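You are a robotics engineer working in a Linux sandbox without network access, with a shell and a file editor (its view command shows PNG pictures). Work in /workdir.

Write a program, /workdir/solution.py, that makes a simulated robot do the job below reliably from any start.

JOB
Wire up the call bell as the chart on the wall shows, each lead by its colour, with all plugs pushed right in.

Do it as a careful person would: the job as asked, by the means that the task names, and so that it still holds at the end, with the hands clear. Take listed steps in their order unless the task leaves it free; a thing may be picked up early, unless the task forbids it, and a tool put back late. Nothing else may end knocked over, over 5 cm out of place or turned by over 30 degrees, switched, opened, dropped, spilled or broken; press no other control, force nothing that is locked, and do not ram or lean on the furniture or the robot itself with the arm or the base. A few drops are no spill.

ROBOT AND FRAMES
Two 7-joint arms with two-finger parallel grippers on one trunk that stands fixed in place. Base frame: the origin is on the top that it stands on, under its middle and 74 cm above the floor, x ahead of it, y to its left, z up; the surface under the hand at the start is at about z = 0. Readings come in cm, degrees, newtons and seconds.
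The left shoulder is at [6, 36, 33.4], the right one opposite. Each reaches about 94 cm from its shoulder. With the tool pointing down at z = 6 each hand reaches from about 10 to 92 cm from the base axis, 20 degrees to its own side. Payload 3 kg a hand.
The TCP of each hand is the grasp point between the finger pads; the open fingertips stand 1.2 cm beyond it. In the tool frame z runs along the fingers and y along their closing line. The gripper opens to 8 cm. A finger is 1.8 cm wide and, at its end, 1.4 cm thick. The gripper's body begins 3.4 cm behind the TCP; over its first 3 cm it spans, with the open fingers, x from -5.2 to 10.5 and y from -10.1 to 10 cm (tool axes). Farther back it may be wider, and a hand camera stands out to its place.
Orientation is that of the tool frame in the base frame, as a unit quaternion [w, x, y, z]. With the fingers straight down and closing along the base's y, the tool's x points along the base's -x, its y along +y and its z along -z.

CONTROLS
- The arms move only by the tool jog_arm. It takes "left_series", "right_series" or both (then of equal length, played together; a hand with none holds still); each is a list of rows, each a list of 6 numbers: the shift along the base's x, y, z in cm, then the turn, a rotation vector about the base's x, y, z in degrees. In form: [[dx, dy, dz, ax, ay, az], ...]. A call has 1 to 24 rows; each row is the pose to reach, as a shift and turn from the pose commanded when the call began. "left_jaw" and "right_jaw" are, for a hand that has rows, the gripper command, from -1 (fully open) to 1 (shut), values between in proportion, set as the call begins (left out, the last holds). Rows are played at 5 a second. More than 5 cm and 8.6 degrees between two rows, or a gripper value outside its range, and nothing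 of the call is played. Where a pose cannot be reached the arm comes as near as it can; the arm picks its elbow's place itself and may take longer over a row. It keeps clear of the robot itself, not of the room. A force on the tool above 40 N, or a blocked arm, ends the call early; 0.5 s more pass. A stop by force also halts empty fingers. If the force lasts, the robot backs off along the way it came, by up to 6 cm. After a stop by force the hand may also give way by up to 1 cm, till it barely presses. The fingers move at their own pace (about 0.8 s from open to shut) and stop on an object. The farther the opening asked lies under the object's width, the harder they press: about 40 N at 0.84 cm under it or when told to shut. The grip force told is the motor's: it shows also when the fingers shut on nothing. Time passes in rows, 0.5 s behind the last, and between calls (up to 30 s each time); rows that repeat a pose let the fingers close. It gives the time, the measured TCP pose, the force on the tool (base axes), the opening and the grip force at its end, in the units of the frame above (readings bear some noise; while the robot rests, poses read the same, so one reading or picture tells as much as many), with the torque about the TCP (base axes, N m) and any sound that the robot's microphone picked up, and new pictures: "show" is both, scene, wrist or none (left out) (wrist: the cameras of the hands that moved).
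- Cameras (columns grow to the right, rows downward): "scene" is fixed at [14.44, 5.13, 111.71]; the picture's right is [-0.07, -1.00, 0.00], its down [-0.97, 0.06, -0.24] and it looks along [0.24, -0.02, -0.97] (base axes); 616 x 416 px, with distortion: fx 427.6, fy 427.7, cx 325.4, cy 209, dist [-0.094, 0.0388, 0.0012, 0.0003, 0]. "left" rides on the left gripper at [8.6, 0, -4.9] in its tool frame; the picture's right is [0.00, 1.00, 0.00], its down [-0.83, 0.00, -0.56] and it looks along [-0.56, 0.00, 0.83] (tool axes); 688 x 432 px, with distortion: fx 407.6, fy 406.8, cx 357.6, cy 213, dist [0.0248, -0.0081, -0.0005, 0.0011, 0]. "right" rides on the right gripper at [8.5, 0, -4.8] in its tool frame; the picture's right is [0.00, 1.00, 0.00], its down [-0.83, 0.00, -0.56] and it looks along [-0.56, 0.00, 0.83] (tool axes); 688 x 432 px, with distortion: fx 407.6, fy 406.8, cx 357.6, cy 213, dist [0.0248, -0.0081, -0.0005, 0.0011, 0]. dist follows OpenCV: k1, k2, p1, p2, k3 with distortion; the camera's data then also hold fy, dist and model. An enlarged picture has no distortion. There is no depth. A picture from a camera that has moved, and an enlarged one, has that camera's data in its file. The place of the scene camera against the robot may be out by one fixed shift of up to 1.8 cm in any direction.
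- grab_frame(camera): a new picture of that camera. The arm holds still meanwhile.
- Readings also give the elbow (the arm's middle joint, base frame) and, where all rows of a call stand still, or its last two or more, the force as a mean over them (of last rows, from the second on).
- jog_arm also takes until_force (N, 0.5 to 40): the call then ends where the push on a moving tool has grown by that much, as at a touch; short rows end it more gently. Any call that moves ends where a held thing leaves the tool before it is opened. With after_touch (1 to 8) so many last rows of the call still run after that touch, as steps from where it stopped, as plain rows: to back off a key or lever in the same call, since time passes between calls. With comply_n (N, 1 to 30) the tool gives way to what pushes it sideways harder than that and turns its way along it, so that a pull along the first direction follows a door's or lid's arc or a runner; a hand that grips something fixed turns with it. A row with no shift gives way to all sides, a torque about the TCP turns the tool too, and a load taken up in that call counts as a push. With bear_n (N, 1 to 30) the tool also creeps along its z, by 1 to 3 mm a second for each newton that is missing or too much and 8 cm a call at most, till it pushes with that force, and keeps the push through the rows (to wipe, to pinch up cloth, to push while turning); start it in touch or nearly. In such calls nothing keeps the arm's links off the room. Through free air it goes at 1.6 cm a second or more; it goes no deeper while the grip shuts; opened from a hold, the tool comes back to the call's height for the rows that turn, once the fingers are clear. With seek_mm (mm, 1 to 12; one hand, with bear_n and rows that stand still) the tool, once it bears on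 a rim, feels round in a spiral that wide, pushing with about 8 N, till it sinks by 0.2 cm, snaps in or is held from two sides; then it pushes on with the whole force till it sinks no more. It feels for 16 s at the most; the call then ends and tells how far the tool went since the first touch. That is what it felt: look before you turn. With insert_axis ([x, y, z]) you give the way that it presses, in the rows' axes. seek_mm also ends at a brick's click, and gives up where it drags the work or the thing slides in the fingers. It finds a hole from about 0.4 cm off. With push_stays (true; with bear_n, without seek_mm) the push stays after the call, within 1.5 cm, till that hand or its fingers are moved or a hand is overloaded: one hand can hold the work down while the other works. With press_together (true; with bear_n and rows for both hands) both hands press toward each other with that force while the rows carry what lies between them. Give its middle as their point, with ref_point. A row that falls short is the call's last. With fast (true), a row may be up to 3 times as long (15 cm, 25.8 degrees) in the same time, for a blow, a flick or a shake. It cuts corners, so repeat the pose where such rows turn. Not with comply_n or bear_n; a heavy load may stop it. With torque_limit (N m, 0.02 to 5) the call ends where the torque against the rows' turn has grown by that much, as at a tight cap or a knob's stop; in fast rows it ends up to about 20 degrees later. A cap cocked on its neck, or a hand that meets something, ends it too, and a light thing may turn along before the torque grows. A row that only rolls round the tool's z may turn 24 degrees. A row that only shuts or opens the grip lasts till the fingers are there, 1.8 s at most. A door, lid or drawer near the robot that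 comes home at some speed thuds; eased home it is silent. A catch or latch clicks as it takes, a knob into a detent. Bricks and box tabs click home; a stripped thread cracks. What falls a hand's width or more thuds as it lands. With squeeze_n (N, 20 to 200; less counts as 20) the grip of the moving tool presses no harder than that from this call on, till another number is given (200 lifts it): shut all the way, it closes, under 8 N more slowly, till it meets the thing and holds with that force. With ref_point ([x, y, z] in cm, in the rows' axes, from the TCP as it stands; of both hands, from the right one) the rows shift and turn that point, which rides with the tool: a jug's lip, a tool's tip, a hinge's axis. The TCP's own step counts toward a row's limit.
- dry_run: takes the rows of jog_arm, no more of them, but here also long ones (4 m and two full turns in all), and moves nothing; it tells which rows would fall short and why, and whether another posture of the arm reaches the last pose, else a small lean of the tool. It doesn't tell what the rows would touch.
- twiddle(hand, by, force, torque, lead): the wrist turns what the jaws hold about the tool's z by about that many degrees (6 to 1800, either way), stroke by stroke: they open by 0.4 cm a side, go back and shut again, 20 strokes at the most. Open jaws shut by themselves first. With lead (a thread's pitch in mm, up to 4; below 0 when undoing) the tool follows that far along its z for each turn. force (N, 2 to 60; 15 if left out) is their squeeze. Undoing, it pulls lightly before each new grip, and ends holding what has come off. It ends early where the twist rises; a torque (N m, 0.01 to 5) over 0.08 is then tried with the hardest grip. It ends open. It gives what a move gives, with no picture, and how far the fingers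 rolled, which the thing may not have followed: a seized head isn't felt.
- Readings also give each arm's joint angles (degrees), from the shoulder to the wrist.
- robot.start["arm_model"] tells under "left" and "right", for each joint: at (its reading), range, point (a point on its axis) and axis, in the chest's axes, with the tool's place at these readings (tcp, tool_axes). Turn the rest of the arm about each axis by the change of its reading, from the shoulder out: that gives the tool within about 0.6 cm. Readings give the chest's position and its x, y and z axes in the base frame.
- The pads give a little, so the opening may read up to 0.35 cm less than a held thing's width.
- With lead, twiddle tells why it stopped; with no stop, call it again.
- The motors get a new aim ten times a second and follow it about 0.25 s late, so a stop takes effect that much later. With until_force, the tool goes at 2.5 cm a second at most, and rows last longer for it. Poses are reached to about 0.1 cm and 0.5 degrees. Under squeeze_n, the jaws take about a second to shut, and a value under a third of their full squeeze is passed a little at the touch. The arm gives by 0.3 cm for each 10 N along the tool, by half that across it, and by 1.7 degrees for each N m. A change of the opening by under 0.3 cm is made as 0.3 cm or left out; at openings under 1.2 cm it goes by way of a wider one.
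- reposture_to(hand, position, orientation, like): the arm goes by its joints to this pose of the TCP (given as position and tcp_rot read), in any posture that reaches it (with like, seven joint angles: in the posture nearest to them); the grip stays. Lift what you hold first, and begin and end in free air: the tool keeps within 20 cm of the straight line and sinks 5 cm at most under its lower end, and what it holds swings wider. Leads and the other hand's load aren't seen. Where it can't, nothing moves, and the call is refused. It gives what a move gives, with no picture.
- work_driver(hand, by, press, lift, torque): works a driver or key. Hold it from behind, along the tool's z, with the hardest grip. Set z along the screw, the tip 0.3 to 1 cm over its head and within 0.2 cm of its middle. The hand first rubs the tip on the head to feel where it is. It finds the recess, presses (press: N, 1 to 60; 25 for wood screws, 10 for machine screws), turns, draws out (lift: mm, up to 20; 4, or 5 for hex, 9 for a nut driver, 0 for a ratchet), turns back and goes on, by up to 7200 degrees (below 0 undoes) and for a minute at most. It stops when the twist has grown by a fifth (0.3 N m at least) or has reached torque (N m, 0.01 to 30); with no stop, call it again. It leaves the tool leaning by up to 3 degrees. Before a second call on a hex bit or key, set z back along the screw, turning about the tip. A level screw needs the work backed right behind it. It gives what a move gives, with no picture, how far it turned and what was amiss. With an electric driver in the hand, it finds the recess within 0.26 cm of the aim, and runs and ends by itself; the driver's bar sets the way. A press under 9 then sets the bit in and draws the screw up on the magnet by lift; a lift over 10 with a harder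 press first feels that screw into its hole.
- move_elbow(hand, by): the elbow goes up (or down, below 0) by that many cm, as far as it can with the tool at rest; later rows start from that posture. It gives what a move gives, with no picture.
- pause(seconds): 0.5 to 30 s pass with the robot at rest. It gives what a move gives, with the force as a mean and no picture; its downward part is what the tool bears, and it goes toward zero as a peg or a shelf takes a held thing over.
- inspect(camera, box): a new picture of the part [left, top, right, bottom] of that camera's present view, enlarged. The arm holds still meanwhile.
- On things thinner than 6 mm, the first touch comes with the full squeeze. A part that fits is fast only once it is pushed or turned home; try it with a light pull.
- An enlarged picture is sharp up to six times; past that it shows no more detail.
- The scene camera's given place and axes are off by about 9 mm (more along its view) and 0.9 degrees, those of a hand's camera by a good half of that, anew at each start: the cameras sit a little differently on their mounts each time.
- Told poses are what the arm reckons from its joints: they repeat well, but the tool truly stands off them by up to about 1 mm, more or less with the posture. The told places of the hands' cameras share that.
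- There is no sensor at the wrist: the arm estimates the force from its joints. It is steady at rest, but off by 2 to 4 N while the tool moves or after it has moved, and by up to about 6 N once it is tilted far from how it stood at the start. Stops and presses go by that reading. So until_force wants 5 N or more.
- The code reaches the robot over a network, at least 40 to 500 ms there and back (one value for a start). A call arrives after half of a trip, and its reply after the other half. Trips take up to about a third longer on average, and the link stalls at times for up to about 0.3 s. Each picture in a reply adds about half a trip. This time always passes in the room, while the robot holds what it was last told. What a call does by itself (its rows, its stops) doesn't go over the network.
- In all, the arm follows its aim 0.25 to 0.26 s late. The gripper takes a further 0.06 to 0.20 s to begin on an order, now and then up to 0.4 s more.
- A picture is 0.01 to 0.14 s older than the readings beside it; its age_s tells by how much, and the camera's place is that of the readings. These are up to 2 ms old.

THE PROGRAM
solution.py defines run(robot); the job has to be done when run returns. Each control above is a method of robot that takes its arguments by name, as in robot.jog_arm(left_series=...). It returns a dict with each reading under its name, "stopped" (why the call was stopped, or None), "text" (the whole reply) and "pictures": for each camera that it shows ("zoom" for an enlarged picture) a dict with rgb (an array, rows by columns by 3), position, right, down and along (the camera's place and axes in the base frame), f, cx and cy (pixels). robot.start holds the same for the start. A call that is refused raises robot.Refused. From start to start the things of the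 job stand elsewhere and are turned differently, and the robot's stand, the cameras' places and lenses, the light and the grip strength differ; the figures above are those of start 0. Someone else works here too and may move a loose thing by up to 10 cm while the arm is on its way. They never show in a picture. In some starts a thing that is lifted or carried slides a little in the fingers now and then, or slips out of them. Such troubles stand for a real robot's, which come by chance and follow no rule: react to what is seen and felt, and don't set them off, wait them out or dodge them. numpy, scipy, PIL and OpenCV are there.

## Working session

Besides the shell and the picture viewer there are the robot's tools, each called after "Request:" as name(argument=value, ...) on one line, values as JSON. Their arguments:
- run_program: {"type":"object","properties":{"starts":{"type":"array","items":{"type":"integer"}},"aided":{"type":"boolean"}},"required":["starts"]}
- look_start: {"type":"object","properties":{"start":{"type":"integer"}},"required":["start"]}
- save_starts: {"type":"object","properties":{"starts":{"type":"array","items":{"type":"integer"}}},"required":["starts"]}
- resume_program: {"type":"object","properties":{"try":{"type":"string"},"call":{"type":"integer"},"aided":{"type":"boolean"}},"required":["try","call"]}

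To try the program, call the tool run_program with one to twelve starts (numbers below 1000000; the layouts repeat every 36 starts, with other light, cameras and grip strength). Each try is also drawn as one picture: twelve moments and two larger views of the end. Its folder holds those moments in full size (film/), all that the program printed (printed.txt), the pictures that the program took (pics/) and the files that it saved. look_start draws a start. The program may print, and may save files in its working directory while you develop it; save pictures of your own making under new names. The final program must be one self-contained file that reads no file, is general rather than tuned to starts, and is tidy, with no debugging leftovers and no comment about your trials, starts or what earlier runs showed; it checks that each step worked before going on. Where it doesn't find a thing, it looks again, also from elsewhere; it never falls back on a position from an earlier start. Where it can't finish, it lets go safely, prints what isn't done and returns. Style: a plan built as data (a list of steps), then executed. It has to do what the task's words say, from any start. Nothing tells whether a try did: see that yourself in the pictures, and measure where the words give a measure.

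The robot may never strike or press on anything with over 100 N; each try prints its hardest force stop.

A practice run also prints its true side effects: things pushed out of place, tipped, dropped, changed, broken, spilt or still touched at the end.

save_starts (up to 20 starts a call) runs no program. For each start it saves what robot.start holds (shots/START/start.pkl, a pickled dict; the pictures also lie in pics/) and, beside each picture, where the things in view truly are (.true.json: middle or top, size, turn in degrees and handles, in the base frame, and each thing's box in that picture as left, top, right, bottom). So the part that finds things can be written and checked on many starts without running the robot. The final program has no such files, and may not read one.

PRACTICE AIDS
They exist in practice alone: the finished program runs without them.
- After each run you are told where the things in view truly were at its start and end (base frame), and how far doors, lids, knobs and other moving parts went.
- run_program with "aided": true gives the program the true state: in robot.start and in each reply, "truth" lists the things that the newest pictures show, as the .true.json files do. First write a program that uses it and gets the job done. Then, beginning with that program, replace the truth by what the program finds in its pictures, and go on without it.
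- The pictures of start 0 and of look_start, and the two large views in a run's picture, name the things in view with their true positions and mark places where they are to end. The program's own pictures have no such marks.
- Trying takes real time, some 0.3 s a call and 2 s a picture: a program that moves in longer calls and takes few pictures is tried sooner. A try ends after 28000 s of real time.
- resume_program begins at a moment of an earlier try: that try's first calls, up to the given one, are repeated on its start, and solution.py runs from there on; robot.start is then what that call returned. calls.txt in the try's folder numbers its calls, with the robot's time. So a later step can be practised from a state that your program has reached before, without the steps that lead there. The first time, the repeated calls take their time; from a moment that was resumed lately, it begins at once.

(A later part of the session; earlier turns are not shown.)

```bash
cd /workdir && cat src/70_skills.py dev/rec.py dev/e8.py; cat tmp/ld.py tmp/ov.sh tmp/sv.py tmp/bv.py tmp/vm.py
```

```text
# ---------------------------------------------------------------- the work

class Socket:
    def __init__(self, place):
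        self.place, self.name, self.colour, self.filled = place, "", None, False


class Job:
    """What is known of the call bell, and the steps that wire it."""

    def __init__(self, robot):
        self.rig, self.sockets, self.loose = Rig(robot), [], []
        self.hands = list(self.rig.hands.values())
        self.mishaps = Counter()

    @property
    def room(self):
        return self.rig.room

    def hands_for(self, y):
        """Both hands, first the one that works best at y: the one from across."""
        return sorted(self.hands, key=lambda hand: hand.sign * y)

    def ends(self, colour):
        """The two sockets of a lead, the left one first."""
        return [socket for socket in self.sockets if socket.colour == colour]

    def seated(self, socket):
        return Plug(socket.colour, socket.place, self.room.inward)

    def solid(self):
        """Points on the plugs that are in."""
        hoops = [self.seated(socket).hoop(along, BODY_RADIUS)
                 for socket in self.sockets if socket.filled for along in np.arange(-4.0, 0.1, 1.0)]
        return np.vstack([np.zeros((0, 3))] + hoops)

    # -------- looking

    def park(self):
        for hand in self.hands:
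            hand.park()

    def survey(self):
        """Finds the sockets from many sides, which also tells how each camera sits on its hand."""
        sightings = []
        for hand, (y, distance, yaw, tilt) in product(self.hands, SURVEY_VIEWS):
            hand.swing(camera_pose(self.room.world([0, -hand.sign * y, SOCKET_HEIGHT]), distance, -hand.sign * yaw, tilt))
            view = hand.look()
            sightings += [(hand, view, pixel) for pixel in find_rings(view, self.room)]
        for _ in range(2):
            places, misses = adjust(socket_row(sightings), self.hands)
        self.sockets = [Socket(place) for place in places]
        middle = (places[0] + places[-1]) / 2
        self.rig.room = Room(np.r_[middle[:2], places[:, 2].mean() - SOCKET_HEIGHT], heading(places[0] - places[-1]) - 90, 0.0)

    def glance(self, hands, poses):
        """A picture from the first of poses that one of hands can take."""
        for hand, pose in product(hands, poses):
            q = hand.best_posture(pose)[1]
            if q is not None:
                hand.swing(pose, q)
                return hand.look()
        raise Setback(f"neither arm can look from {np.round(poses[0].p)}")

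    def note_plugs(self, board):
        """Updates the loose plugs with what a map shows, and returns the ones it shows."""
        seated = [board.drop(self.seated(socket).middle) for socket in self.sockets if socket.filled]
        found = [plug for colour in COLOURS for plug in board.plugs(colour)
                 if all(np.linalg.norm(plug.middle - image) > 1.5 for image in seated)]
        shown = board.sample(cv2.erode(board.seen.astype(np.uint8), np.ones((31, 31))),
                             np.reshape([plug.middle for plug in self.loose], (-1, 3)), order=0)
        self.loose = found + [plug for plug, visible in zip(self.loose, shown) if not visible
                              and all(np.linalg.norm(plug.middle - other.middle) > 1.2 for other in found)]
        return found

    def scan_board(self, colour=None):
        """Looks for loose plugs: over the board, or from more and more sides till those of a colour are found."""
        for y, distance, yaw, tilt in SCAN_VIEWS if colour else SCAN_VIEWS[:2]:
            target = self.room.world([-15, y, 0])
            poses = [camera_pose(target, distance, share * yaw, tilt) for share in (1, 0.5, 0)]
            self.note_plugs(BoardMap(self.glance(self.hands_for(y), poses), self.room))
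            if colour and len(self.pairs(colour)) == sum(not socket.filled for socket in self.ends(colour)):
                return

    def pairs(self, colour):
        """The lead's empty sockets, each with its loose plug; first the one that draws away from the other."""
        sockets = [socket for socket in self.ends(colour) if not socket.filled]
        plugs = [plug for plug in self.loose if plug.colour == colour][:len(sockets)]
        if len(plugs) < 2:
            return [(min(sockets, key=lambda socket: abs(socket.place[1] - plug.middle[1])), plug) for plug in plugs]
        left, right = sorted(plugs, key=lambda plug: -plug.middle[1])
        left_first = sockets[0].place[1] - 1.3 * right.middle[1] > 1.3 * left.middle[1] - sockets[1].place[1]
        return list(zip(sockets, (left, right)))[::1 if left_first else -1]

    def next_plugs(self, colour):
        """The pair that comes next, and the other one if its plug lies close by."""
        pairs = self.pairs(colour)
        return [pair for pair in pairs if np.linalg.norm(pair[1].middle - pairs[0][1].middle) < 13]

    def study(self, colour):
        """Looks at a lead's loose plugs from above and from both sides. Returns their spots, the next one first."""
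        for _ in range(3):
            if len(self.pairs(colour)) < sum(not socket.filled for socket in self.ends(colour)):
                self.scan_board(colour)
            expected = self.next_plugs(colour)
            if not expected:
                raise Setback(f"no loose {colour} plug was found")
            middle = np.mean([plug.middle for _, plug in expected], axis=0)
            hands = self.hands_for(middle[1] + expected[0][0].place[1])
            poses = [camera_pose(middle - 2 * self.room.inward, distance, 0, tilt)
                     for distance, tilt in product((27, 33), (-16, -8, 0))]
            boards = [BoardMap(self.glance(hands, poses), self.room)]
            found, pairs = self.note_plugs(boards[0]), self.next_plugs(colour)
            if len(pairs) >= len(expected) and all(plug in found and np.linalg.norm(plug.middle - middle) < 8 for _, plug in pairs):
                break
        else:
            raise Setback(f"the {colour} plugs were not found again")
        for side in (1, -1):
            poses = [camera_pose(middle - 1.5 * self.room.inward, distance, side * yaw, tilt)
                     for (yaw, tilt), distance in product(((42, 10), (42, 0), (28, 5), (55, -10), (15, 10), (5, 15)), (27, 33))]
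            boards.append(BoardMap(self.glance(hands, poses), self.room))
        scene, spots = Scene(boards, found, middle), []
        for socket, plug in pairs:
            plug, fit = fit_plug(plug, boards)
            if fit < 0.6:
                raise Setback(f"a {colour} plug was moved")
            other = next(end for end in self.ends(colour) if end is not socket)
            spots.append(Spot(scene, plug, socket, other if spots or other.filled else None))
        return spots

    # -------- choosing

    def lead_order(self):
        """The colours still to wire, in the order in which the leads get least in each other's way."""
        colours = [colour for colour in COLOURS if any(not socket.filled for socket in self.ends(colour))]
        plugs = {colour: [plug for plug in self.loose if plug.colour == colour] for colour in colours}
        lying = {colour: np.reshape([plug.at(np.arange(-16, plug.pin, 0.25)) for plug in plugs[colour]], (-1, 3))
                 for colour in colours}
        hanging = {colour: arch(*[socket.place for socket in self.ends(colour)], self.room) for colour in colours}

        def hindrance(points, colour, margin):
            return sum(min(1.0, crowding(points, push_pose(plug), margin=margin) / 6) for plug in plugs[colour])

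        cost = {(early, late): hindrance(lying[late], early, 0.7) + hindrance(hanging[early], late, 1.0)
                + 0.3 * hindrance(hanging[early], late, 3.0) + 0.05 * (early == "black")
                for early, late in permutations(colours, 2)}
        return min(permutations(colours), key=lambda order: sum(cost[pair] for pair in combinations(order, 2)))

    def reach(self, grip, then, hands, finish=()):
        """A hand and a posture above grip from which it can take hold and jog on through then and finish, or None."""
        path, solid = [backed(grip).shifted(6 * UP), backed(grip), grip] + then, self.solid()
        if not all(hand_is_clear(a.towards(b, share), self.room, solid) for a, b in zip(path, path[1:]) for share in (0.5, 1)):
            return None
        path += finish
        path += [backed(path[-1]), raised(backed(path[-1]), CLEAR_HEIGHT)]
        options = [(*hand.best_posture(path[0], path[1:], low=True), hand) for hand in hands]
        options = [(min(comfort, 12) - 3 * hands.index(hand), hand, q) for comfort, q, hand in options if q is not None]
        return max(options, key=lambda option: option[0])[1:] if options else None

    def carry_route(self, grip, way_out, socket, roll):
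        """The poses from a grip on the board to just before the socket, and the pose with the plug home."""
        home = push_pose(self.seated(socket), roll)
        front = home.shifted(-(PIN_LENGTH[socket.colour] + 0.6) * self.room.inward)
        over, clear = front.shifted(3.5 * UP), grip.shifted(0.4 * UP + way_out)
        return [grip.shifted(0.4 * UP), clear, raised(clear, over.p[2]), over, front], home

    def reach_socket(self, grip, way_out, socket):
        """A hand, its posture and its roll about the pin for taking a plug straight to its socket, or None."""
        hands = self.hands_for(socket.place[1])
        for rolled, group in ((0, hands), (1, hands[:1]), (1, hands[1:])):
            roll = 8.0 * rolled * group[0].sign
            route, home = self.carry_route(grip, way_out, socket, roll)
            choice = self.reach(grip, route[:3], group, route[3:] + [home])
            if choice:
                return (*choice, roll)
        return None

    def choose_move(self, spot, tolerance):
        """A hand, its posture, a grip and a route that move a plug to where it can be taken, or None."""
        verdicts, failed = [], Counter()
        for grip, place in spot.moves(tolerance):
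            verdict = next((good for near, good in verdicts if np.linalg.norm(near - place.middle) < 2.2), None)
            if verdict is None:
                later = push_pose(spot.when_taken(place)).shifted(-1.5 * self.room.inward)
                verdict = self.reach_socket(later, np.zeros(3), spot.socket) is not None
                verdicts.append((place.middle, verdict))
            if verdict and failed[id(grip)] < 2:
                route = spot.move_route(grip, place)
                choice = self.reach(grip.pose, route, self.hands_for(spot.plug.middle[1] + spot.socket.place[1]))
                if choice:
                    note("   moving", "lever", grip.lever, "crowd", round(grip.crowding, 1), "awk", round(grip.awkward, 1), np.round(spot.plug.shoulder, 1), "->", np.round(place.shoulder, 1), round(heading(place.axis)), "trouble", round(spot.trouble(place, 0.1), 1))
                    return (*choice, grip, route)
                failed[id(grip)] += 1
        return None

    # -------- handling

    def take(self, hand, q, grip, spot=None):
        """Comes down and takes hold, after a last look from close by at the spot's plug. Returns the pose of the hold."""
        pose = grip.pose
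        hand.swing(backed(pose).shifted(6 * UP), q, grip.opening)
        hand.move(backed(pose), until_force=GUARD)
        if spot:
            close = BoardMap(hand.look(), self.room)
            plug = fit_plug(spot.plug, [spot.scene.boards[0], close])[0]
            if Outline(close, plug).overlap(plug) < 0.55 or np.linalg.norm(plug.middle - spot.plug.middle) > 0.6:
                raise Setback(f"the {plug.colour} plug was moved")
            pose = spot.plug.carries(pose, plug)
        hand.jog(pose.shifted(-2.5 * pose.R[:, 2]), pose, step=0.5, until_force=GUARD)
        if hand.pose.gap(pose)[0] > 0.35:
            raise Setback("something lies under the fingers")
        hand.set_jaws(0.0)
        if not hand.holds(0.08 if grip.lever else 1.0):
            raise Setback("the fingers did not get their hold")
        return pose

    def let_go(self, hand):
        """Opens the fingers and takes the hand up, shaking off a cable that has caught on them."""
        if hand.reading("opening") < PLUG_OPENING - 0.2:
            hand.set_jaws(PLUG_OPENING + 0.1)
        hand.aim = hand.pose
        if hand.pose.p[2] < 7 and hand.can_jog(backed(hand.pose)):
            hand.jog(backed(hand.pose), until_force=GUARD + 2)
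        low = hand.pose
        for opening, twist in SHAKES:
            turned = Pose(low.p, turn("z", twist) @ low.R)
            ways = [[turned, raised(turned, height)] for height in (CLEAR_HEIGHT, 14) if height > low.p[2]]
            way = next((way for way in ways if hand.can_jog(*way)), None)
            if way is None and twist == 0:
                return
            if way and hand_is_clear(turned, self.room, self.solid()) or twist == 0:
                if not hand.jog(*way, opening=opening, until_force=GUARD + 2)["stopped"]:
                    return
                note("   HOOKED", opening, twist)
                hand.jog(raised(hand.pose, low.p[2]), until_force=2 * GUARD)
        raise Setback(f"the {hand.side} hand is caught in a cable")

    def push_home(self, hand, home):
        """Pushes the held plug into the socket before it, till it snaps."""
        inward = self.room.inward
        heard = hand.jog(home, step=0.3, until_force=GUARD)
        if not heard["stopped"] and "snap" not in heard["text"]:
            raise Setback("the plug met nothing")
        heard = heard["text"] + hand.jog(bear_n=28, seek_mm=4, insert_axis=inward.tolist())["text"]
        if "snap" not in heard:
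            raise Setback("the plug did not snap in")

    def plug_in(self, spot, grip, hand, q, roll):
        held = self.take(hand, q, grip, spot)
        route, home = self.carry_route(held, spot.way_out(), spot.socket, roll)
        try:
            hand.move(*route, until_force=GUARD + 2)
            self.peek(hand)
            if not hand.holds(1.0):
                raise Setback(f"the {spot.plug.colour} plug slipped out")
            self.push_home(hand, home)
        except Setback:
            self.put_back(hand, route)
            raise
        spot.socket.filled = True
        self.loose.remove(min(self.loose, key=lambda plug: np.linalg.norm(plug.middle - spot.plug.middle)))
        self.let_go(hand)

    def put_back(self, hand, route):
        """Draws a plug that is still held off the boxes and lays it down where it was lifted."""
        if hand.holds(0.08):
            hand.aim = hand.pose
            out = hand.pose.shifted(min(0.0, (route[-1].p - hand.pose.p) @ self.room.inward) * self.room.inward)
            way = [out, raised(out, route[2].p[2]), route[2], route[1]] if out.p[2] > 4 else []
            if hand.can_jog(*way):
                hand.jog(*way, until_force=2 * GUARD)

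    def peek(self, hand):
        return hand.look(hand.pose.p - 0.6 * UP, 6)

    def make_room(self, spot):
        """Moves a plug to where it can be taken. Tells whether there was a way to."""
        choice = self.choose_move(spot, FREE) or self.choose_move(spot, TIGHT)
        if choice:
            hand, q, grip, route = choice
            self.take(hand, q, grip, None if grip.lever else spot)
            hand.jog(*route, until_force=GUARD + 2)
            moved = hand.pose.p - grip.pose.p
            self.loose = [plug.headed(heading(plug.axis), moved * [1, 1, 0])
                          if np.linalg.norm(plug.middle - spot.plug.middle) < 1 else plug for plug in self.loose]
            self.let_go(hand)
        return choice is not None

    def wire(self, colour):
        """Puts both plugs of a lead into their sockets, moving them into the open first where need be."""
        favours = 2
        for _ in range(9):
            if all(socket.filled for socket in self.ends(colour)):
                return
            spot, *others = self.study(colour)
            grip = spot.push_grip()
            choice = self.reach_socket(grip.pose, spot.way_out(), spot.socket)
            note("   plug", colour, np.round(spot.plug.shoulder, 1), round(heading(spot.plug.axis)), "to", round(spot.socket.place[1]), "push", round(grip.crowding, 1), choice and (choice[0].side, choice[2]),
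                 "out", np.round(spot.way_out(), 1), "cable", len(spot.cable), [(np.round(o.plug.shoulder, 1), round(heading(o.when_taken(o.plug).axis)), round(o.trouble(o.plug, 0.1), 1)) for o in others])
            keep(spot)
            if choice is None or grip.crowding > FREE or self.mishaps[colour] > 1:
                self.mishaps[colour] = min(self.mishaps[colour], 1)
                if self.make_room(spot):
                    continue
            if favours and others and not self.will_do(others[0]) and self.make_room(others[0]):
                favours -= 1
                continue
            if choice is None or grip.crowding > TIGHT:
                break
            self.mishaps[colour] += 1
            self.plug_in(spot, grip, *choice)
            self.mishaps[colour] = 0
        raise Setback(f"a {colour} plug lies where it cannot be taken")

    def will_do(self, spot):
        """Whether a lead's second plug can stay where it lies till its turn comes."""
        later = push_pose(spot.when_taken(spot.plug))
        return spot.trouble(spot.plug, 0.1) < TIGHT and self.reach_socket(later, np.zeros(3), spot.socket) is not None


# ---- development recorder
import pickle, os, sys, time
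_N = [0]
_LOG = open('log.txt', 'a', buffering=1)
def note(*a): print(*a, file=_LOG)
_call = Rig.call
def _logged(self, name, **k):
    r = _call(self, name, **k)
    _N[0] += 1
    h = k.get('hand') or k.get('camera') or ('left' if 'left_series' in k else 'right')
    if h not in ('left', 'right'): h = 'left'
    if name not in ('grab_frame', 'inspect'):
        ex = {a: b for a, b in k.items() if not a.endswith('series') and a not in ('hand', 'position', 'orientation', 'like')}
        note(f"#{_N[0]} t={r.get('time')} {name} {h} {len(k.get(h + '_series', []))} {ex} -> p={r.get(h + '_position')} F={r.get(h + '_force')} o={r.get(h + '_opening')} g={r.get(h + '_grip_force')} q={np.round(r.get(h + '_joint angles', [0])).astype(int).tolist()}",
              ('DEV %.0f' % np.abs(np.array(k['like']) - r[h + '_joint angles']).max()) if 'like' in k else '', (r.get('stopped') or '')[:110])
        extra = [l for l in r['text'].split('\n') if not l.startswith(('time', 'left_', 'right_', 'chest', 'head', 'stops so far')) and 'joints allow' not in l]
        extra = [l for l in extra if not l.startswith(('stopped in', 'hardest press'))]
        if extra: note('     ', extra)
    for c, p in (r.get('pictures') or {}).items():
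        f = sys._getframe(1); tags = []
        while f and len(tags) < 5:
            tags.append(f.f_code.co_name); f = f.f_back
        tag = [t for t in tags if t not in ('look', 'glance', '<listcomp>', '<genexpr>')][0]
        q = dict(p); q['png'] = cv2.imencode('.png', p['rgb'])[1]; del q['rgb']
        q['state'] = {a: b for a, b in r.items() if a != 'pictures'}; q['side'] = h
        q['mount'] = self.hands[h].mount.copy(); q['room'] = (self.room.origin, self.room.yaw)
        pickle.dump(q, open(f'v{_N[0]:04d}_{h[0]}_{tag}.pkl', 'wb'))
        note(f"#{_N[0]} picture {h} {tag}")
        if tag in ('peek', 'take'):
            hp = self.hands[h].pose
            T = [t for t in r.get('truth', []) if 'plug' in t['name']]
            if T:
                t = min(T, key=lambda t: np.linalg.norm(t['centre'] - hp.p - (4 * hp.R[:, 2] if tag == 'take' else 0)))
                M = hp.R @ attitude(0, PUSH_TILT).T
                note('   truth', t['name'], t['centre'], t['yaw'] + 90, t['tilt'], 'INHAND' if tag == 'peek' else '', np.round((t['centre'] - hp.p) @ M + PUSH_GRIP + [4 - t['size'][2] / 2, 0, 0], 2) if tag == 'peek' else '')
    return r
Rig.call = _logged
def keep(scene):
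    pickle.dump(dict(plug=(scene.plug.colour, scene.plug.shoulder, scene.plug.axis), clutter=scene.clutter.astype(np.float16), cable=scene.cable), open(f's{_N[0]:04d}.pk', 'wb'))
PAIRS = [('blue', 9), ('blue', 3), ('yellow', 10), ('yellow', 5), ('red', 7), ('red', 2), ('green', 6), ('green', 4), ('black', 1), ('black', 0)]
def run(robot):
    job = Job(robot); job.park(); job.survey()
    note(np.round([s.place for s in job.sockets], 2).tolist())
    for c, k in PAIRS: job.sockets[k].colour = c
    for rnd in range(2):
        job.scan_board()
        order = job.lead_order(); note('ORDER', order)
        if not order: break
        for c in order:
            for t in range(3):
                note('=====', c, t)
                try:
                    job.wire(c); break
                except Setback as e:
                    note('SETBACK', e); print(c, str(e)[:90])
                    for h in job.hands:
                        if h.pose.p[2] < 16: job.let_go(h)
                    if 'cannot be taken' in str(e): break
        if all(s.filled for s in job.sockets if s.colour): break
    print('filled', sum(s.filled for s in job.sockets), 'calls', _N[0], 'cpu', round(time.process_time()))
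    for y in (22, 3, -18):
        job.glance(job.hands_for(y), [Pose(job.room.world([x, y, 28]), attitude()) for x in (-1, -3, -5)])
    job.park()
import sys,glob,pickle,json,os,time
exec(''.join(open(f).read() for f in sorted(glob.glob('/workdir/src/*.py'))))
def loadv(f,mount=None):
    d=pickle.load(open(f,'rb')); d['rgb']=cv2.imdecode(d['png'],1)
    v=View(d,d['mount'] if mount is None else mount); v.side=d['side']; v.state=d['state']; v.file=f; return v
def save(f,rgb): cv2.imwrite(f,np.clip(rgb,0,255).astype(np.uint8)[...,::-1])
np.set_printoptions(precision=2,suppress=True,linewidth=200)
def truth(n):
    out=[]
    for c in ('scene','left','right'):
        for t in json.load(open(f'/workdir/shots/{n%36}/pics/000_{c}.true.json'))['things']:
            if 'plug' in t['name'] and not any(np.allclose(t['centre'],o[3]) for o in out):
                a=np.array([np.cos(np.radians(t['yaw']+90)),np.sin(np.radians(t['yaw']+90)),0]); L=t['size'][2]
                out.append((t['name'].split()[0],np.array(t['centre'])+a*(4-L/2),a,t['centre']))
    return out
def roomof(f):
    d=pickle.load(open(f,'rb')); return Room(d['room'][0],d['room'][1],0)
def vtruth(v):
    out=[]
    for t in v.state.get('truth',[]):
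        if 'plug' in t['name']:
            a=turn('z',t['yaw']+90)[:,0]; out.append((t['name'].split()[0],np.array(t['centre'])+a*(4-t['size'][2]/2),a,t['tilt']))
    return out
def err(p,T):
    c,s,a,tilt=min(T,key=lambda t:np.linalg.norm(t[1]-p.shoulder)+100*(t[0]!=p.colour)); d=p.shoulder-s
    return np.array([d@a,d@np.cross(UP,a),d[2],(heading(p.axis)-heading(a)+180)%360-180,np.degrees(p.axis[2]),tilt-90])
#!/bin/bash
for r in "$@"; do echo "## $r"; awk '/^#[0-9]/{n=$1} /^=====|SETBACK|^   plug|moving|ORDER|HOOKED|leant|CHECK/{print n, $0}' $r/log.txt | sed 's/array//g; s/np.float64//g; s/  */ /g; s/out \[-\?0\. -\?0\. -\?0\.\] //' | cut -c1-170; done
# usage: sv.py run:call ...   top view laid flat with clutter (dots by height) and finger zone
exec(open('/workdir/tmp/ld.py').read())
ims=[]
for a in sys.argv[1:]:
    r,n=a.split(':'); n=int(n); r=glob.glob(f'runs/{r}')[0]
    fs=[f for f in sorted(glob.glob(r+'/v*_study.pkl')) if int(os.path.basename(f)[1:5])<=n][-3:]
    s=pickle.load(open(f'{r}/s{n:04d}.pk','rb')); plug=Plug(*s['plug']); v=loadv(fs[0]); room=roomof(fs[0])
    S=16; c=np.r_[plug.middle[:2]+[11,13],1.3]
    im,pts,seen=v.flatten(c,np.array([0,-1,0.]),np.array([-1,0,0.]),(26,22),S); im=np.ascontiguousarray(np.clip(im*1.25,0,255)*seen[...,None]).astype(np.uint8)
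    px=lambda p:(int((c[1]-p[1])*S),int((c[0]-p[0])*S))
    cl=s['clutter'].astype(float)
    for p in cl[np.argsort(cl[:,2])]:
        cv2.circle(im,px(p),1,(255,255,255) if p[2]<1.4 else (0,255,255) if p[2]<2.6 else (255,0,255),-1)
    for p in s['cable']: cv2.circle(im,px(p),3,(255,128,0),1)
    g=push_pose(plug)
    for z in (1.2,-3):
        cv2.polylines(im,[np.array([px(g.p+g.R@[x,y*(2.55+0.25*(1.2-z)),z]) for x,y in((-.9,-1),(-.9,1),(.9,1),(.9,-1))])],True,(0,0,0),1)
    cv2.putText(im,a,(4,14),0,0.5,(255,255,255),1); ims.append(im)
while len(ims)%3: ims.append(ims[0]*0)
save('tmp/m.png',np.vstack([np.hstack(ims[i:i+3]) for i in range(0,len(ims),3)]))
# usage: bv.py colour files...: map, share and detections
exec(open('/workdir/tmp/ld.py').read())
c=sys.argv[1]; ims=[]
for f in sys.argv[2:]:
    v=loadv(f); room=roomof(f); b=BoardMap(v,room)
    rgb=v.flatten(b.corner,-room.left,-room.inward,(96,46),10)[0]*1.3*(0.4+0.6*b.seen[...,None])
    sh=np.repeat(b.shares[c][...,None]*255,3,2)
    cols=np.flatnonzero(b.seen.any(0)); m=int(np.median(np.nonzero(b.seen)[1])); lo=max(0,min(m-220,960-440))
    P=b.plugs(c); print(f[-22:],[(np.round(p.shoulder,1).tolist(),round(heading(p.axis)),round(fit_plug(p,[b])[1],2)) for p in P],'truth',[np.round(t[1],1).tolist() for t in vtruth(v) if t[0]==c])
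    ims.append(np.vstack([rgb[:230,lo:lo+440],sh[:230,lo:lo+440]]))
while len(ims)%3: ims.append(ims[0]*0)
save('tmp/m.png',np.vstack([np.hstack(ims[i:i+3]) for i in range(0,len(ims),3)]))
import cv2,pickle,numpy as np,sys
def load(f):
    d=pickle.load(open(f,'rb')); return cv2.imdecode(d['png'],1)[::-1,::-1,::-1].copy()
out=sys.argv[1]; cols=int(sys.argv[2]); sc=float(sys.argv[3]); ims=[]
for f in sys.argv[4:]:
    im=cv2.resize(load(f),(int(688*sc),int(432*sc)),interpolation=cv2.INTER_AREA)
    cv2.putText(im,f.split('/')[-2].split('_')[-1][5:]+' '+f.split('/')[-1][:-4],(5,int(432*sc)-6),0,0.45,(255,0,255),1)
    ims.append(im)
while len(ims)%cols: ims.append(np.zeros_like(ims[0]))
cv2.imwrite(out,np.vstack([np.hstack(ims[i:i+cols]) for i in range(0,len(ims),cols)]))
```

```bash
cd /workdir && ls runs | tail -20; ls runs/011_start8 | head -30; ls runs/011_start8/film | head; bash tmp/ov.sh runs/011_start8 runs/011_start1; du -sh runs; df -h . | tail -1
```

```text
006_start0
007_start0
007_start1
007_start12
007_start13
007_start19
007_start2
007_start25
007_start29
007_start30
007_start4
007_start6
007_start9
008_start8
009_start1
009_start8
010_start1
010_start8
011_start1
011_start8
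calls.txt
film
film.png
log.txt
pics
printed.txt
s0052.pk
s0071.pk
s0097.pk
s0121.pk
s0143.pk
s0167.pk
s0191.pk
s0209.pk
s0228.pk
s0247.pk
s0269.pk
s0287.pk
s0305.pk
s0324.pk
s0343.pk
s0363.pk
s0385.pk
s0402.pk
s0451.pk
s0469.pk
s0488.pk
s0510.pk
s0532.pk
s0544.pk
00_0s.png
01_34s.png
02_84s.png
03_129s.png
04_200s.png
05_284s.png
06_457s.png
07_653s.png
08_806s.png
09_946s.png
## runs/011_start8
#43 ORDER ('yellow', 'red', 'green', 'blue', 'black')
#43 ===== yellow 0
#52 plug yellow [41.3 -8.1 1.3] 5 to 0 push 4.6 ('left', -0.0) cable 13 [(([ 41.9, -14.8, 1.3]), -27, (0.0))]
#52 moving lever 0.0 crowd 0.0 awk 0.8 [41.3 -8.1 1.3] -> [44.3 -9.7 1.3] -1 trouble 0.0
#71 plug yellow [44.3 -9.7 1.3] -2 to 0 push 0.0 ('right', -0.0) cable 13 [(([ 41.9, -14.8, 1.3]), -27, (0.4))]
#97 plug yellow [ 42.5 -15.9 1.3] -34 to -25 push 0.0 ('left', 0.0) cable 13 []
#110 ===== red 0
#121 plug red [40.5 2.2 1.3] -8 to 14 push 0.0 ('right', -0.0) cable 13 [(([39.6, -4.5, 1.3]), -41, (42.0))]
#121 moving lever 2 crowd 0.0 awk 2.0 [39.6 -4.5 1.3] -> [35.1 -2.8 1.3] 0 trouble 0.0
#143 plug red [40.4 2.2 1.3] -8 to 14 push 0.0 ('right', -0.0) cable 13 [(([35.4, -3.1, 1.3]), -54, (0.0))]
#167 plug red [36.3 -5.1 1.3] -56 to -12 push 1.3 ('left', 0.0) out [-1.6 2.4 -0. ] cable 13 []
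#180 ===== green 0
#191 plug green [40.8 7.5 1.3] -6 to -7 push 87.7 ('right', 0.0) cable 13 [(([41.5, 14.3, 1.3]), 42, (35.5))]
#191 moving lever 2 crowd 0.0 awk 2.0 [40.8 7.5 1.3] -> [36.3 10.7 1.3] 4 trouble 0.0
#209 plug green [36.6 10.6 1.3] 5 to -7 push 5.2 ('right', 0.0) cable 11 [(([41.5, 14.2, 1.3]), 42, (28.2))]
#209 moving lever 0.0 crowd 0.0 awk 1.5 [36.6 10.6 1.3] -> [33.6 9. 1.3] -1 trouble 0.0
#228 plug green [34. 8.5 1.3] -4 to -7 push 0.0 ('right', 0.0) cable 10 [(([41.3, 14.1, 1.3]), 42, (24.2))]
#228 moving lever 0.0 crowd 0.0 awk 0.2 [41.3 14.1 1.3] -> [38.3 15.9 1.3] 0 trouble 0.0
#247 plug green [34.2 8.3 1.3] -10 to -7 push 0.0 ('right', 0.0) out [-1.1 0.2 -0. ] cable 12 [(([38.2, 15.8, 1.3]), 56, (0.0))]
#269 plug green [38.2 16.4 1.3] 59 to 5 push 5.9 ('right', -0.0) cable 13 []
#269 moving lever 9 crowd 0.0 awk 4.6 [38.2 16.4 1.3] -> [33.7 8.8 1.3] 57 trouble 0.0
#287 plug green [33. 9. 1.3] 68 to 5 push 4.7 ('right', -0.0) cable 13 []
#287 moving lever 2 crowd 0.0 awk 2.7 [33. 9. 1.3] -> [31.7 5.9 1.3] 61 trouble 0.0
#305 plug green [31.4 6.3 1.3] 70 to 5 push 4.3 None cable 13 []
#305 moving lever 0.0 crowd 0.6 awk 2.1 [31.4 6.3 1.3] -> [33. 9.2 1.3] 63 trouble 0.0
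#324 plug green [32.9 9.2 1.3] 66 to 5 push 4.5 ('right', -0.0) cable 13 []
#324 moving lever 0.0 crowd 0.1 awk 2.0 [32.9 9.2 1.3] -> [34.5 12.2 1.3] 62 trouble 0.0
#343 plug green [34.4 12.2 1.3] 64 to 5 push 11.4 ('right', -0.0) cable 13 []
#343 moving lever 0.0 crowd 0.1 awk 2.0 [34.4 12.2 1.3] -> [36. 15.1 1.3] 61 trouble 0.0
#353 SETBACK a green plug lies where it cannot be taken
#353 ===== blue 0
#363 plug blue [ 37.4 -20.5 1.3] 1 to 10 push 0.0 ('left', -0.0) out [-2.9 -0. 0. ] cable 13 [(([ 37.4, -27.3, 1.3]), -70, (0.0))]
#385 plug blue [ 36. -21.5 1.3] -75 to -21 push 49.5 ('left', 0.0) cable 6 []
#385 SETBACK a blue plug lies where it cannot be taken
#385 ===== black 0
#402 plug black [39.6 22.3 1.3] -1 to 20 push 0.0 ('right', -0.0) cable 11 [(([39.7, 29.1, 1.3]), 24, (0.0))]
#424 SETBACK the black plugs were not found again
#424 ===== black 1
#434 SETBACK neither arm can look from [46. 44. 20.]
#434 ===== black 2
#434 SETBACK neither arm can look from [46. 44. 20.]
#441 ORDER ('green', 'black', 'blue')
#441 ===== green 0
#451 plug green [36. 15.2 1.3] 66 to 5 push 8.6 ('right', -0.0) cable 13 []
#451 moving lever 1 crowd 0.2 awk 3.7 [36. 15.2 1.3] -> [34.3 21.2 1.3] 74 trouble 0.0
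#469 plug green [33.9 21.3 1.3] 80 to 5 push 69.4 ('right', -0.0) cable 13 []
#469 moving lever 0.0 crowd 0.2 awk 3.2 [33.9 21.3 1.3] -> [37.1 25.7 1.3] 75 trouble 0.0
#488 plug green [37. 25. 1.3] 84 to 5 push 17.1 None cable 13 []
#488 moving lever 0.0 crowd 0.9 awk 3.2 [37. 25. 1.3] -> [38.6 27.9 1.3] 77 trouble 0.0
#510 plug green [39. 24.7 1.3] 84 to 5 push 12.3 None cable 11 []
#510 moving lever 0.0 crowd 2.2 awk 3.2 [39. 24.7 1.3] -> [37.6 29.2 1.3] 80 trouble 0.0
#532 plug green [39.2 21.4 1.3] 74 to 5 push 54.4 None cable 6 []
#532 SETBACK a green plug lies where it cannot be taken
#532 ===== black 0
#544 plug black [42.9 33.6 1.3] 30 to 31 push 0.0 ('right', -0.0) cable 13 []
#555 SETBACK the plug did not snap in
#558 ===== black 1
#567 SETBACK the right arm has no free way
#567 ===== black 2
#567 SETBACK the right arm has no free way
#567 ===== blue 0
#576 plug blue [ 35.7 -19.5 1.3] -78 to -21 push 52.0 ('left', 0.0) cable 12 []
#576 moving lever 7 crowd 3.8 awk 4.9 [ 35.7 -19.5 1.3] -> [ 29.8 -16.5 1.3] -74 trouble 0.0
#594 plug blue [ 30.9 -14.6 1.3] -83 to -21 push 21.1 ('left', 0.0) cable 11 []
#594 SETBACK a blue plug lies where it cannot be taken
## runs/011_start1
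#44 ORDER ('yellow', 'red', 'green', 'blue', 'black')
#44 ===== yellow 0
#53 plug yellow [45.3 -6. 1.3] 13 to -25 push 0.0 ('left', 0.0) cable 13 [(([43.8, 0.6, 1.3]), 41, (0.0))]
#77 plug yellow [43.6 1.1 1.3] 37 to 1 push 0.0 ('left', -0.0) cable 13 []
#92 ===== red 0
#103 plug red [33.8 2.5 1.3] 16 to 14 push 0.0 ('right', -0.0) cable 13 [(([40. , -6.7, 1.3]), -45, (199.5))]
#103 moving lever 3 crowd 0.4 awk 2.3 [40. -6.7 1.3] -> [ 41.5 -11.6 1.3] -7 trouble 0.0
#124 plug red [34. 3. 1.3] 27 to 14 push 0.0 ('right', -0.0) cable 13 []
#147 plug red [ 40.5 -11.6 1.4] -48 to -12 push 1.2 ('left', 0.0) cable 13 []
#160 ===== green 0
#174 plug green [44.8 8.3 1.3] 12 to -7 push 13.9 ('left', 0.0) cable 13 [(([43.5, 14.9, 1.3]), 35, (70.2))]
#174 moving lever 0.0 crowd 0.0 awk 1.0 [44.8 8.3 1.3] -> [44.8 4.9 1.3] -1 trouble 0.0
#193 plug green [44.8 5. 1.3] -1 to -7 push 0.0 ('left', 0.0) cable 13 [(([43.5, 14.9, 1.3]), 35, (35.4))]
#193 moving lever 3 crowd 0.0 awk 2.3 [43.5 14.9 1.3] -> [37.5 14.8 1.3] 5 trouble 0.0
#211 plug green [44.8 5. 1.3] -1 to -7 push 0.0 ('left', 0.0) cable 13 [(([38.6, 15.8, 1.3]), 54, (0.0))]
#224 SETBACK the plug did not snap in
#227 ===== green 1
#238 plug green [44.7 6. 1.3] 13 to -7 push 0.0 ('left', 0.0) cable 13 [(([38.9, 16.4, 1.3]), 51, (0.0))]
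#263 plug green [38.8 16.5 1.3] 58 to 5 push 3.6 ('right', -0.0) cable 13 []
#263 moving lever 0.0 crowd 2.6 awk 2.8 [38.8 16.5 1.3] -> [40.4 19.5 1.3] 55 trouble 0.0
#282 plug green [40.4 19.4 1.3] 61 to 5 push 2.8 ('right', -0.0) cable 13 []
#295 ===== blue 0
#306 plug blue [ 44.4 -20.6 1.3] -2 to 10 push 72.5 ('left', -0.0) cable 13 [(([ 44.2, -27.3, 1.3]), -62, (61.0))]
#306 moving lever 0.0 crowd 0.1 awk 1.1 [ 44.4 -20.6 1.3] -> [ 42.9 -14.2 1.3] 11 trouble 0.0
#328 plug blue [ 42.8 -14.2 1.3] 12 to 10 push 0.0 ('left', -0.0) cable 13 [(([ 44.2, -27.3, 1.3]), -62, (46.2))]
#328 moving lever 2 crowd 0.0 awk 2.0 [ 44.2 -27.3 1.3] -> [ 38.2 -25.7 1.3] 2 trouble 0.0
#346 plug blue [ 42.8 -14.2 1.3] 14 to 10 push 0.0 ('left', -0.0) cable 13 [(([ 38.5, -26.1, 1.3]), -70, (0.0))]
#371 plug blue [ 41.3 -19.2 1.3] -60 to -21 push 49.2 None cable 13 []
#371 SETBACK a blue plug lies where it cannot be taken
#371 ===== black 0
#382 SETBACK the black plugs were not found again
#382 ===== black 1
#391 SETBACK the black plugs were not found again
#391 ===== black 2
#400 SETBACK the black plugs were not found again
#407 ORDER ('black', 'blue')
#407 ===== black 0
#418 plug black [47. 19.3 1.3] -5 to 20 push 0.0 ('right', -0.0) cable 13 [(([47.6, 26.1, 1.3]), -11, (0.0))]
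#440 plug black [47.7 26.2 1.3] -4 to 31 push 0.0 ('right', -0.0) cable 13 []
#453 ===== blue 0
#465 plug blue [ 41.3 -19.2 1.4] -59 to -21 push 53.7 None cable 13 []
#465 SETBACK a blue plug lies where it cannot be taken
657M	runs
/dev/vda        252G  2.2G   79G   3% /
```

View /workdir/start0/pics/000_scene.png

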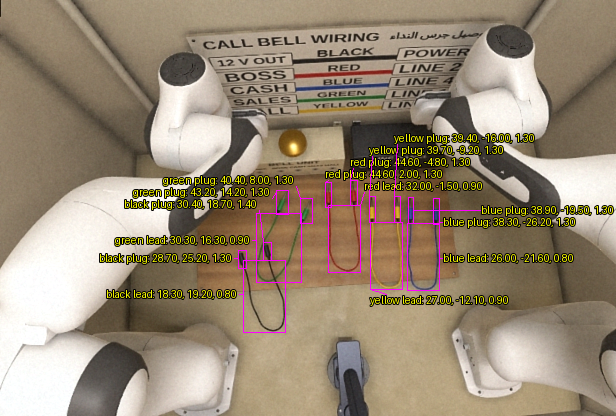

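```bash
cd /workdir && ls runs/011_start1/film; ls runs/011_start1/*.pkl | tail -12; python3 tmp/vm.py tmp/m.png 2 1.0 runs/011_start1/v0461* runs/011_start1/v0457* runs/011_start8/v0381* runs/011_start8/v0377* 2>&1 | tail -1; ls runs/011_start1/v04* runs/011_start8/v03[678]*
```

```text
00_0s.png
01_35s.png
02_77s.png
03_125s.png
04_182s.png
05_264s.png
06_372s.png
07_511s.png
08_712s.png
09_836s.png
10_988s.png
11_1101s.png
runs/011_start1/v0415_r_study.pkl
runs/011_start1/v0418_r_study.pkl
runs/011_start1/v0422_r_take.pkl
runs/011_start1/v0426_r_peek.pkl
runs/011_start1/v0434_r_study.pkl
runs/011_start1/v0437_r_study.pkl
runs/011_start1/v0440_r_study.pkl
runs/011_start1/v0444_r_take.pkl
runs/011_start1/v0448_r_peek.pkl
runs/011_start1/v0459_l_study.pkl
runs/011_start1/v0462_l_study.pkl
runs/011_start1/v0465_l_study.pkl
FileNotFoundError: [Errno 2] No such file or directory: 'runs/011_start1/v0461*'
runs/011_start1/v0400_r_study.pkl
runs/011_start1/v0403_r_scan_board.pkl
runs/011_start1/v0407_l_scan_board.pkl
runs/011_start1/v0412_r_study.pkl
runs/011_start1/v0415_r_study.pkl
runs/011_start1/v0418_r_study.pkl
runs/011_start1/v0422_r_take.pkl
runs/011_start1/v0426_r_peek.pkl
runs/011_start1/v0434_r_study.pkl
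runs/011_start1/v0437_r_study.pkl
runs/011_start1/v0440_r_study.pkl
runs/011_start1/v0444_r_take.pkl
runs/011_start1/v0448_r_peek.pkl
runs/011_start1/v0459_l_study.pkl
runs/011_start1/v0462_l_study.pkl
runs/011_start1/v0465_l_study.pkl
runs/011_start8/v0360_l_study.pkl
runs/011_start8/v0363_l_study.pkl
runs/011_start8/v0367_l_take.pkl
runs/011_start8/v0371_l_peek.pkl
runs/011_start8/v0379_l_study.pkl
runs/011_start8/v0382_l_study.pkl
runs/011_start8/v0385_l_study.pkl
runs/011_start8/v0389_r_study.pkl
```

```bash
cd /workdir && python3 tmp/vm.py tmp/m.png 2 0.9 runs/011_start1/v0459* runs/011_start1/v0403* runs/011_start8/v0379* runs/011_start8/v0360*
```

```text
(no output)
```

View /workdir/tmp/m.png

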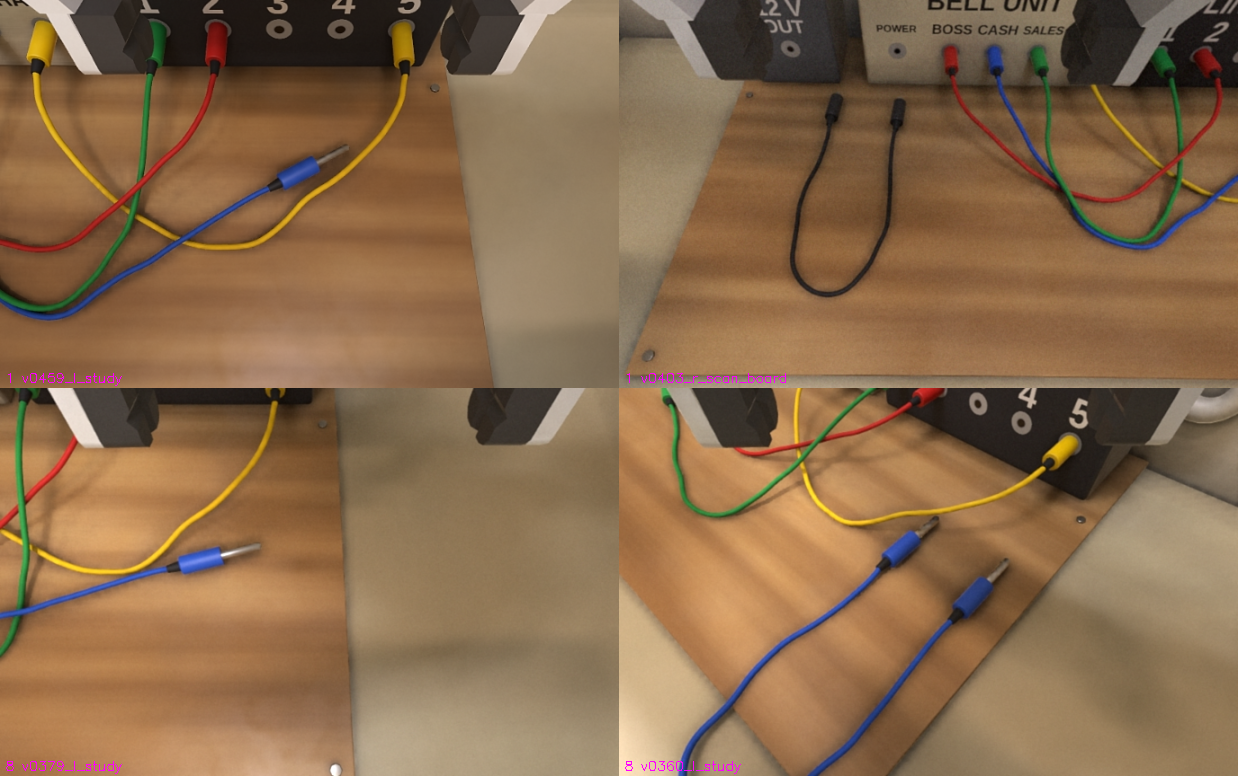

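```bash
cd /workdir && cat runs/011_start1/printed.txt | tail -30 | cut -c1-220; for r in runs/011_start1 runs/011_start8; do grep -B1 -A1 "bear_n" $r/log.txt | grep -v "^--" | sed 's/jog_arm //; s/ q=\[[^]]*\]//; s/'"'"'insert_axis[^]]*\]//' | cut -c1-230 | head -24; done
```

```text
green the plug did not snap in
blue a blue plug lies where it cannot be taken
black the black plugs were not found again
black the black plugs were not found again
black the black plugs were not found again
blue a blue plug lies where it cannot be taken
filled 9 calls 465 cpu 159
Traceback (most recent call last):
  File "solution.py", line 1276, in run
    job.glance(job.hands_for(y), [Pose(job.room.world([x, y, 28]), attitude()) for x in (-1, -3, -5)])
    ~~~~~~~~~~^^^^^^^^^^^^^^^^^^^^^^^^^^^^^^^^^^^^^^^^^^^^^^^^^^^^^^^^^^^^^^^^^^^^^^^^^^^^^^^^^^^^^^^^
  File "solution.py", line 955, in glance
    hand.swing(pose, q)
    ~~~~~~~~~~^^^^^^^^^
  File "solution.py", line 426, in swing
    self.travel(q)
    ~~~~~~~~~~~^^^
  File "solution.py", line 409, in travel
    raise Setback(f"the {self.side} arm has no free way")
<run_path>.Setback: the right arm has no free way
#62 t=103.3 left 15 {'until_force': 8.0} -> p=[46.86, -25.49, 6.02] F=[1.7, -3.2, -0.3] o=1.25 g=40.7  stopped in row 12 (left hand): the force on the tool changed by as much as was asked; the commanded pose now l
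#63 t=107.4 left 2 {'bear_n': 28, 'seek_mm': 4, } -> p=[47.96, -25.58, 5.98] F=[-2.6, -2.0, 0.0] o=1.25 g=40.9  stopped in row 2 (left hand): it sank and bears again, or is held from two sides; the commanded pose is now th
      ['the left tool went since the first touch: [1.12, -0.07, -0.02]', 'heard: snap']
#88 t=164.0 left 15 {'until_force': 8.0} -> p=[46.89, 0.51, 5.92] F=[3.5, -1.2, 1.1] o=1.28 g=41.1  stopped in row 12 (left hand): the force on the tool changed by as much as was asked; the commanded pose now l
#89 t=172.3 left 2 {'bear_n': 28, 'seek_mm': 4, } -> p=[47.98, 0.51, 5.97] F=[0.0, 0.5, -1.0] o=1.28 g=41.7  stopped in row 2 (left hand): it sank and bears again, or is held from two sides; the commanded pose is now th
      ['the left tool went since the first touch: [1.07, -0.02, 0.01]', 'heard: snap']
#133 t=280.9 right 15 {'until_force': 8.0} -> p=[46.55, 13.97, 5.89] F=[2.2, -1.1, 0.3] o=1.25 g=41.6  stopped in row 10 (right hand): the force on the tool changed by as much as was asked; the commanded pose now 
#134 t=285.5 right 2 {'bear_n': 28, 'seek_mm': 4, } -> p=[48.04, 13.96, 6.04] F=[-1.6, -0.6, -0.3] o=1.25 g=41.1  stopped in row 2 (right hand): it sank and bears again, or is held from two sides; the commanded pose is now t
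      ['the right tool went since the first touch: [1.38, -0.02, 0.12]', 'heard: snap']
#156 t=334.8 left 15 {'until_force': 8.0} -> p=[46.64, -11.96, 5.91] F=[1.9, -2.9, 0.8] o=1.25 g=41.1  stopped in row 11 (left hand): the force on the tool changed by as much as was asked; the commanded pose now l
#157 t=343.2 left 2 {'bear_n': 28, 'seek_mm': 4, } -> p=[47.94, -12.02, 5.9] F=[3.1, 1.2, -1.1] o=1.28 g=40.9  stopped in row 2 (left hand): it sank and bears again, or is held from two sides; the commanded pose is now th
      ['the left tool went since the first touch: [1.26, -0.04, -0.02]', 'heard: snap']
#222 t=485.0 left 15 {'until_force': 8.0} -> p=[46.18, -7.47, 5.88] F=[3.7, -3.0, -0.3] o=1.25 g=41.1  stopped in row 9 (left hand): the force on the tool changed by as much as was asked; the commanded pose now li
#223 t=488.0 left 2 {'bear_n': 28, 'seek_mm': 4, } -> p=[46.96, -7.57, 5.94] F=[0.6, -0.2, 1.1] o=1.25 g=41.1  stopped in row 2 (left hand): it sank and bears again, or is held from two sides; the commanded pose is now th
      ['the left tool went since the first touch: [0.56, -0.12, 0.04]']
#249 t=560.6 left 15 {'until_force': 8.0} -> p=[46.76, -7.49, 5.88] F=[2.7, -0.5, 0.1] o=1.25 g=41.4  stopped in row 12 (left hand): the force on the tool changed by as much as was asked; the commanded pose now l
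#250 t=569.0 left 2 {'bear_n': 28, 'seek_mm': 4, } -> p=[48.06, -7.56, 5.97] F=[-2.9, 1.3, 0.5] o=1.25 g=41.5  stopped in row 2 (left hand): it sank and bears again, or is held from two sides; the commanded pose is now th
      ['the left tool went since the first touch: [1.27, -0.05, 0.08]', 'heard: snap']
#291 t=667.9 right 15 {'until_force': 8.0} -> p=[46.86, 4.99, 5.9] F=[-1.1, -1.0, -0.1] o=1.28 g=41.2  stopped in row 12 (right hand): the force on the tool changed by as much as was asked; the commanded pose now 
#292 t=674.6 right 2 {'bear_n': 28, 'seek_mm': 4, } -> p=[48.09, 4.95, 5.98] F=[-2.7, -0.7, 0.2] o=1.28 g=40.9  stopped in row 2 (right hand): it sank and bears again, or is held from two sides; the commanded pose is now t
      ['the right tool went since the first touch: [1.23, -0.05, 0.06]', 'heard: snap']
#355 t=822.1 left 15 {'until_force': 8.0} -> p=[46.87, 9.55, 5.94] F=[3.4, 0.9, -1.0] o=1.28 g=41.5  stopped in row 12 (left hand): the force on the tool changed by as much as was asked; the commanded pose now l
#356 t=831.4 left 2 {'bear_n': 28, 'seek_mm': 4, } -> p=[47.98, 9.49, 5.92] F=[0.4, 0.3, 0.2] o=1.28 g=40.8  stopped in row 2 (left hand): it sank and bears again, or is held from two sides; the commanded pose is now th
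      ['the left tool went since the first touch: [1.11, -0.06, -0.02]', 'heard: snap']
#83 t=143.3 right 14 {'until_force': 8.0} -> p=[46.89, 0.5, 5.93] F=[1.6, 0.0, -2.2] o=1.26 g=25.5  stopped in row 11 (right hand): the force on the tool changed by as much as was asked; the commanded pose now 
#84 t=153.2 right 2 {'bear_n': 28, 'seek_mm': 4, } -> p=[47.98, 0.51, 5.97] F=[-1.3, 0.5, -3.7] o=1.26 g=24.4  stopped in row 2 (right hand): it sank and bears again, or is held from two sides; the commanded pose is now t
      ['the right tool went since the first touch: [1.04, 0.0, 0.04]', 'heard: snap']
#106 t=202.8 left 14 {'until_force': 8.0} -> p=[46.15, -25.46, 5.96] F=[2.8, 0.1, 0.0] o=1.29 g=25.1  stopped in row 8 (left hand): the force on the tool changed by as much as was asked; the commanded pose now li
#107 t=207.0 left 2 {'bear_n': 28, 'seek_mm': 4, } -> p=[47.83, -25.54, 6.0] F=[-0.4, 3.0, -0.2] o=1.29 g=24.9  stopped in row 2 (left hand): it sank and bears again, or is held from two sides; the commanded pose is now th
      ['the left tool went since the first touch: [1.38, -0.09, 0.04]', 'heard: snap']
#152 t=311.7 right 14 {'until_force': 8.0} -> p=[46.64, 14.03, 5.87] F=[-0.6, 0.1, 0.0] o=1.26 g=25.1  stopped in row 10 (right hand): the force on the tool changed by as much as was asked; the commanded pose now 
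#153 t=316.4 right 2 {'bear_n': 28, 'seek_mm': 4, } -> p=[47.96, 14.05, 5.95] F=[-0.2, -0.5, -0.1] o=1.26 g=25.5  stopped in row 2 (right hand): it sank and bears again, or is held from two sides; the commanded pose is now t
      ['the right tool went since the first touch: [1.32, 0.02, 0.09]', 'heard: snap']
#176 t=371.7 left 14 {'until_force': 8.0} -> p=[46.67, -12.0, 5.92] F=[3.1, 0.2, 0.6] o=1.29 g=24.8  stopped in row 11 (left hand): the force on the tool changed by as much as was asked; the commanded pose now l
#177 t=380.0 left 2 {'bear_n': 28, 'seek_mm': 4, } -> p=[47.88, -11.99, 5.92] F=[0.8, 1.2, 0.8] o=1.29 g=25.2  stopped in row 2 (left hand): it sank and bears again, or is held from two sides; the commanded pose is now th
      ['the left tool went since the first touch: [1.23, 0.0, 0.02]', 'heard: snap']
#256 t=552.5 right 14 {'until_force': 8.0} -> p=[46.93, -7.49, 5.96] F=[5.5, -1.2, -1.7] o=1.26 g=24.8  stopped in row 11 (right hand): the force on the tool changed by as much as was asked; the commanded pose now 
#257 t=556.8 right 2 {'bear_n': 28, 'seek_mm': 4, } -> p=[47.92, -7.48, 6.02] F=[0.1, -1.4, -1.1] o=1.26 g=25.2  stopped in row 2 (right hand): it sank and bears again, or is held from two sides; the commanded pose is now t
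      ['the right tool went since the first touch: [1.01, 0.01, 0.04]', 'heard: snap']
#372 t=833.1 left 14 {'until_force': 8.0} -> p=[46.88, 9.49, 5.9] F=[4.8, -1.8, 0.6] o=1.26 g=25.4  stopped in row 11 (left hand): the force on the tool changed by as much as was asked; the commanded pose now l
#373 t=841.1 left 2 {'bear_n': 28, 'seek_mm': 4, } -> p=[47.94, 9.46, 5.97] F=[-0.5, 0.8, -0.9] o=1.26 g=24.9  stopped in row 2 (left hand): it sank and bears again, or is held from two sides; the commanded pose is now th
      ['the left tool went since the first touch: [1.04, -0.03, 0.03]', 'heard: snap']
#411 t=919.8 right 8 {'until_force': 8.0} -> p=[47.43, 19.5, 5.92] F=[2.0, -1.6, -1.2] o=1.26 g=24.9  stopped in row 7 (right hand): the force on the tool changed by as much as was asked; the commanded pose now l
#412 t=922.6 right 2 {'bear_n': 28, 'seek_mm': 4, } -> p=[47.98, 19.49, 5.95] F=[1.0, -1.9, -1.1] o=1.26 g=25.1  stopped in row 2 (right hand): it sank and bears again, or is held from two sides; the commanded pose is now t
      ['the right tool went since the first touch: [0.49, -0.02, 0.03]', 'heard: snap']
#553 t=1246.5 right 8 {'until_force': 8.0} -> p=[47.29, 30.51, 5.9] F=[1.6, -0.6, -1.4] o=1.29 g=24.5  stopped in row 6 (right hand): the force on the tool changed by as much as was asked; the commanded pose now l
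#554 t=1263.6 right 2 {'bear_n': 28, 'seek_mm': 4, } -> p=[47.59, 30.39, 6.32] F=[-8.5, 9.2, -1.5] o=1.29 g=24.7  
      ['the right tool went since the first touch: [0.21, -0.14, 0.43]']
```

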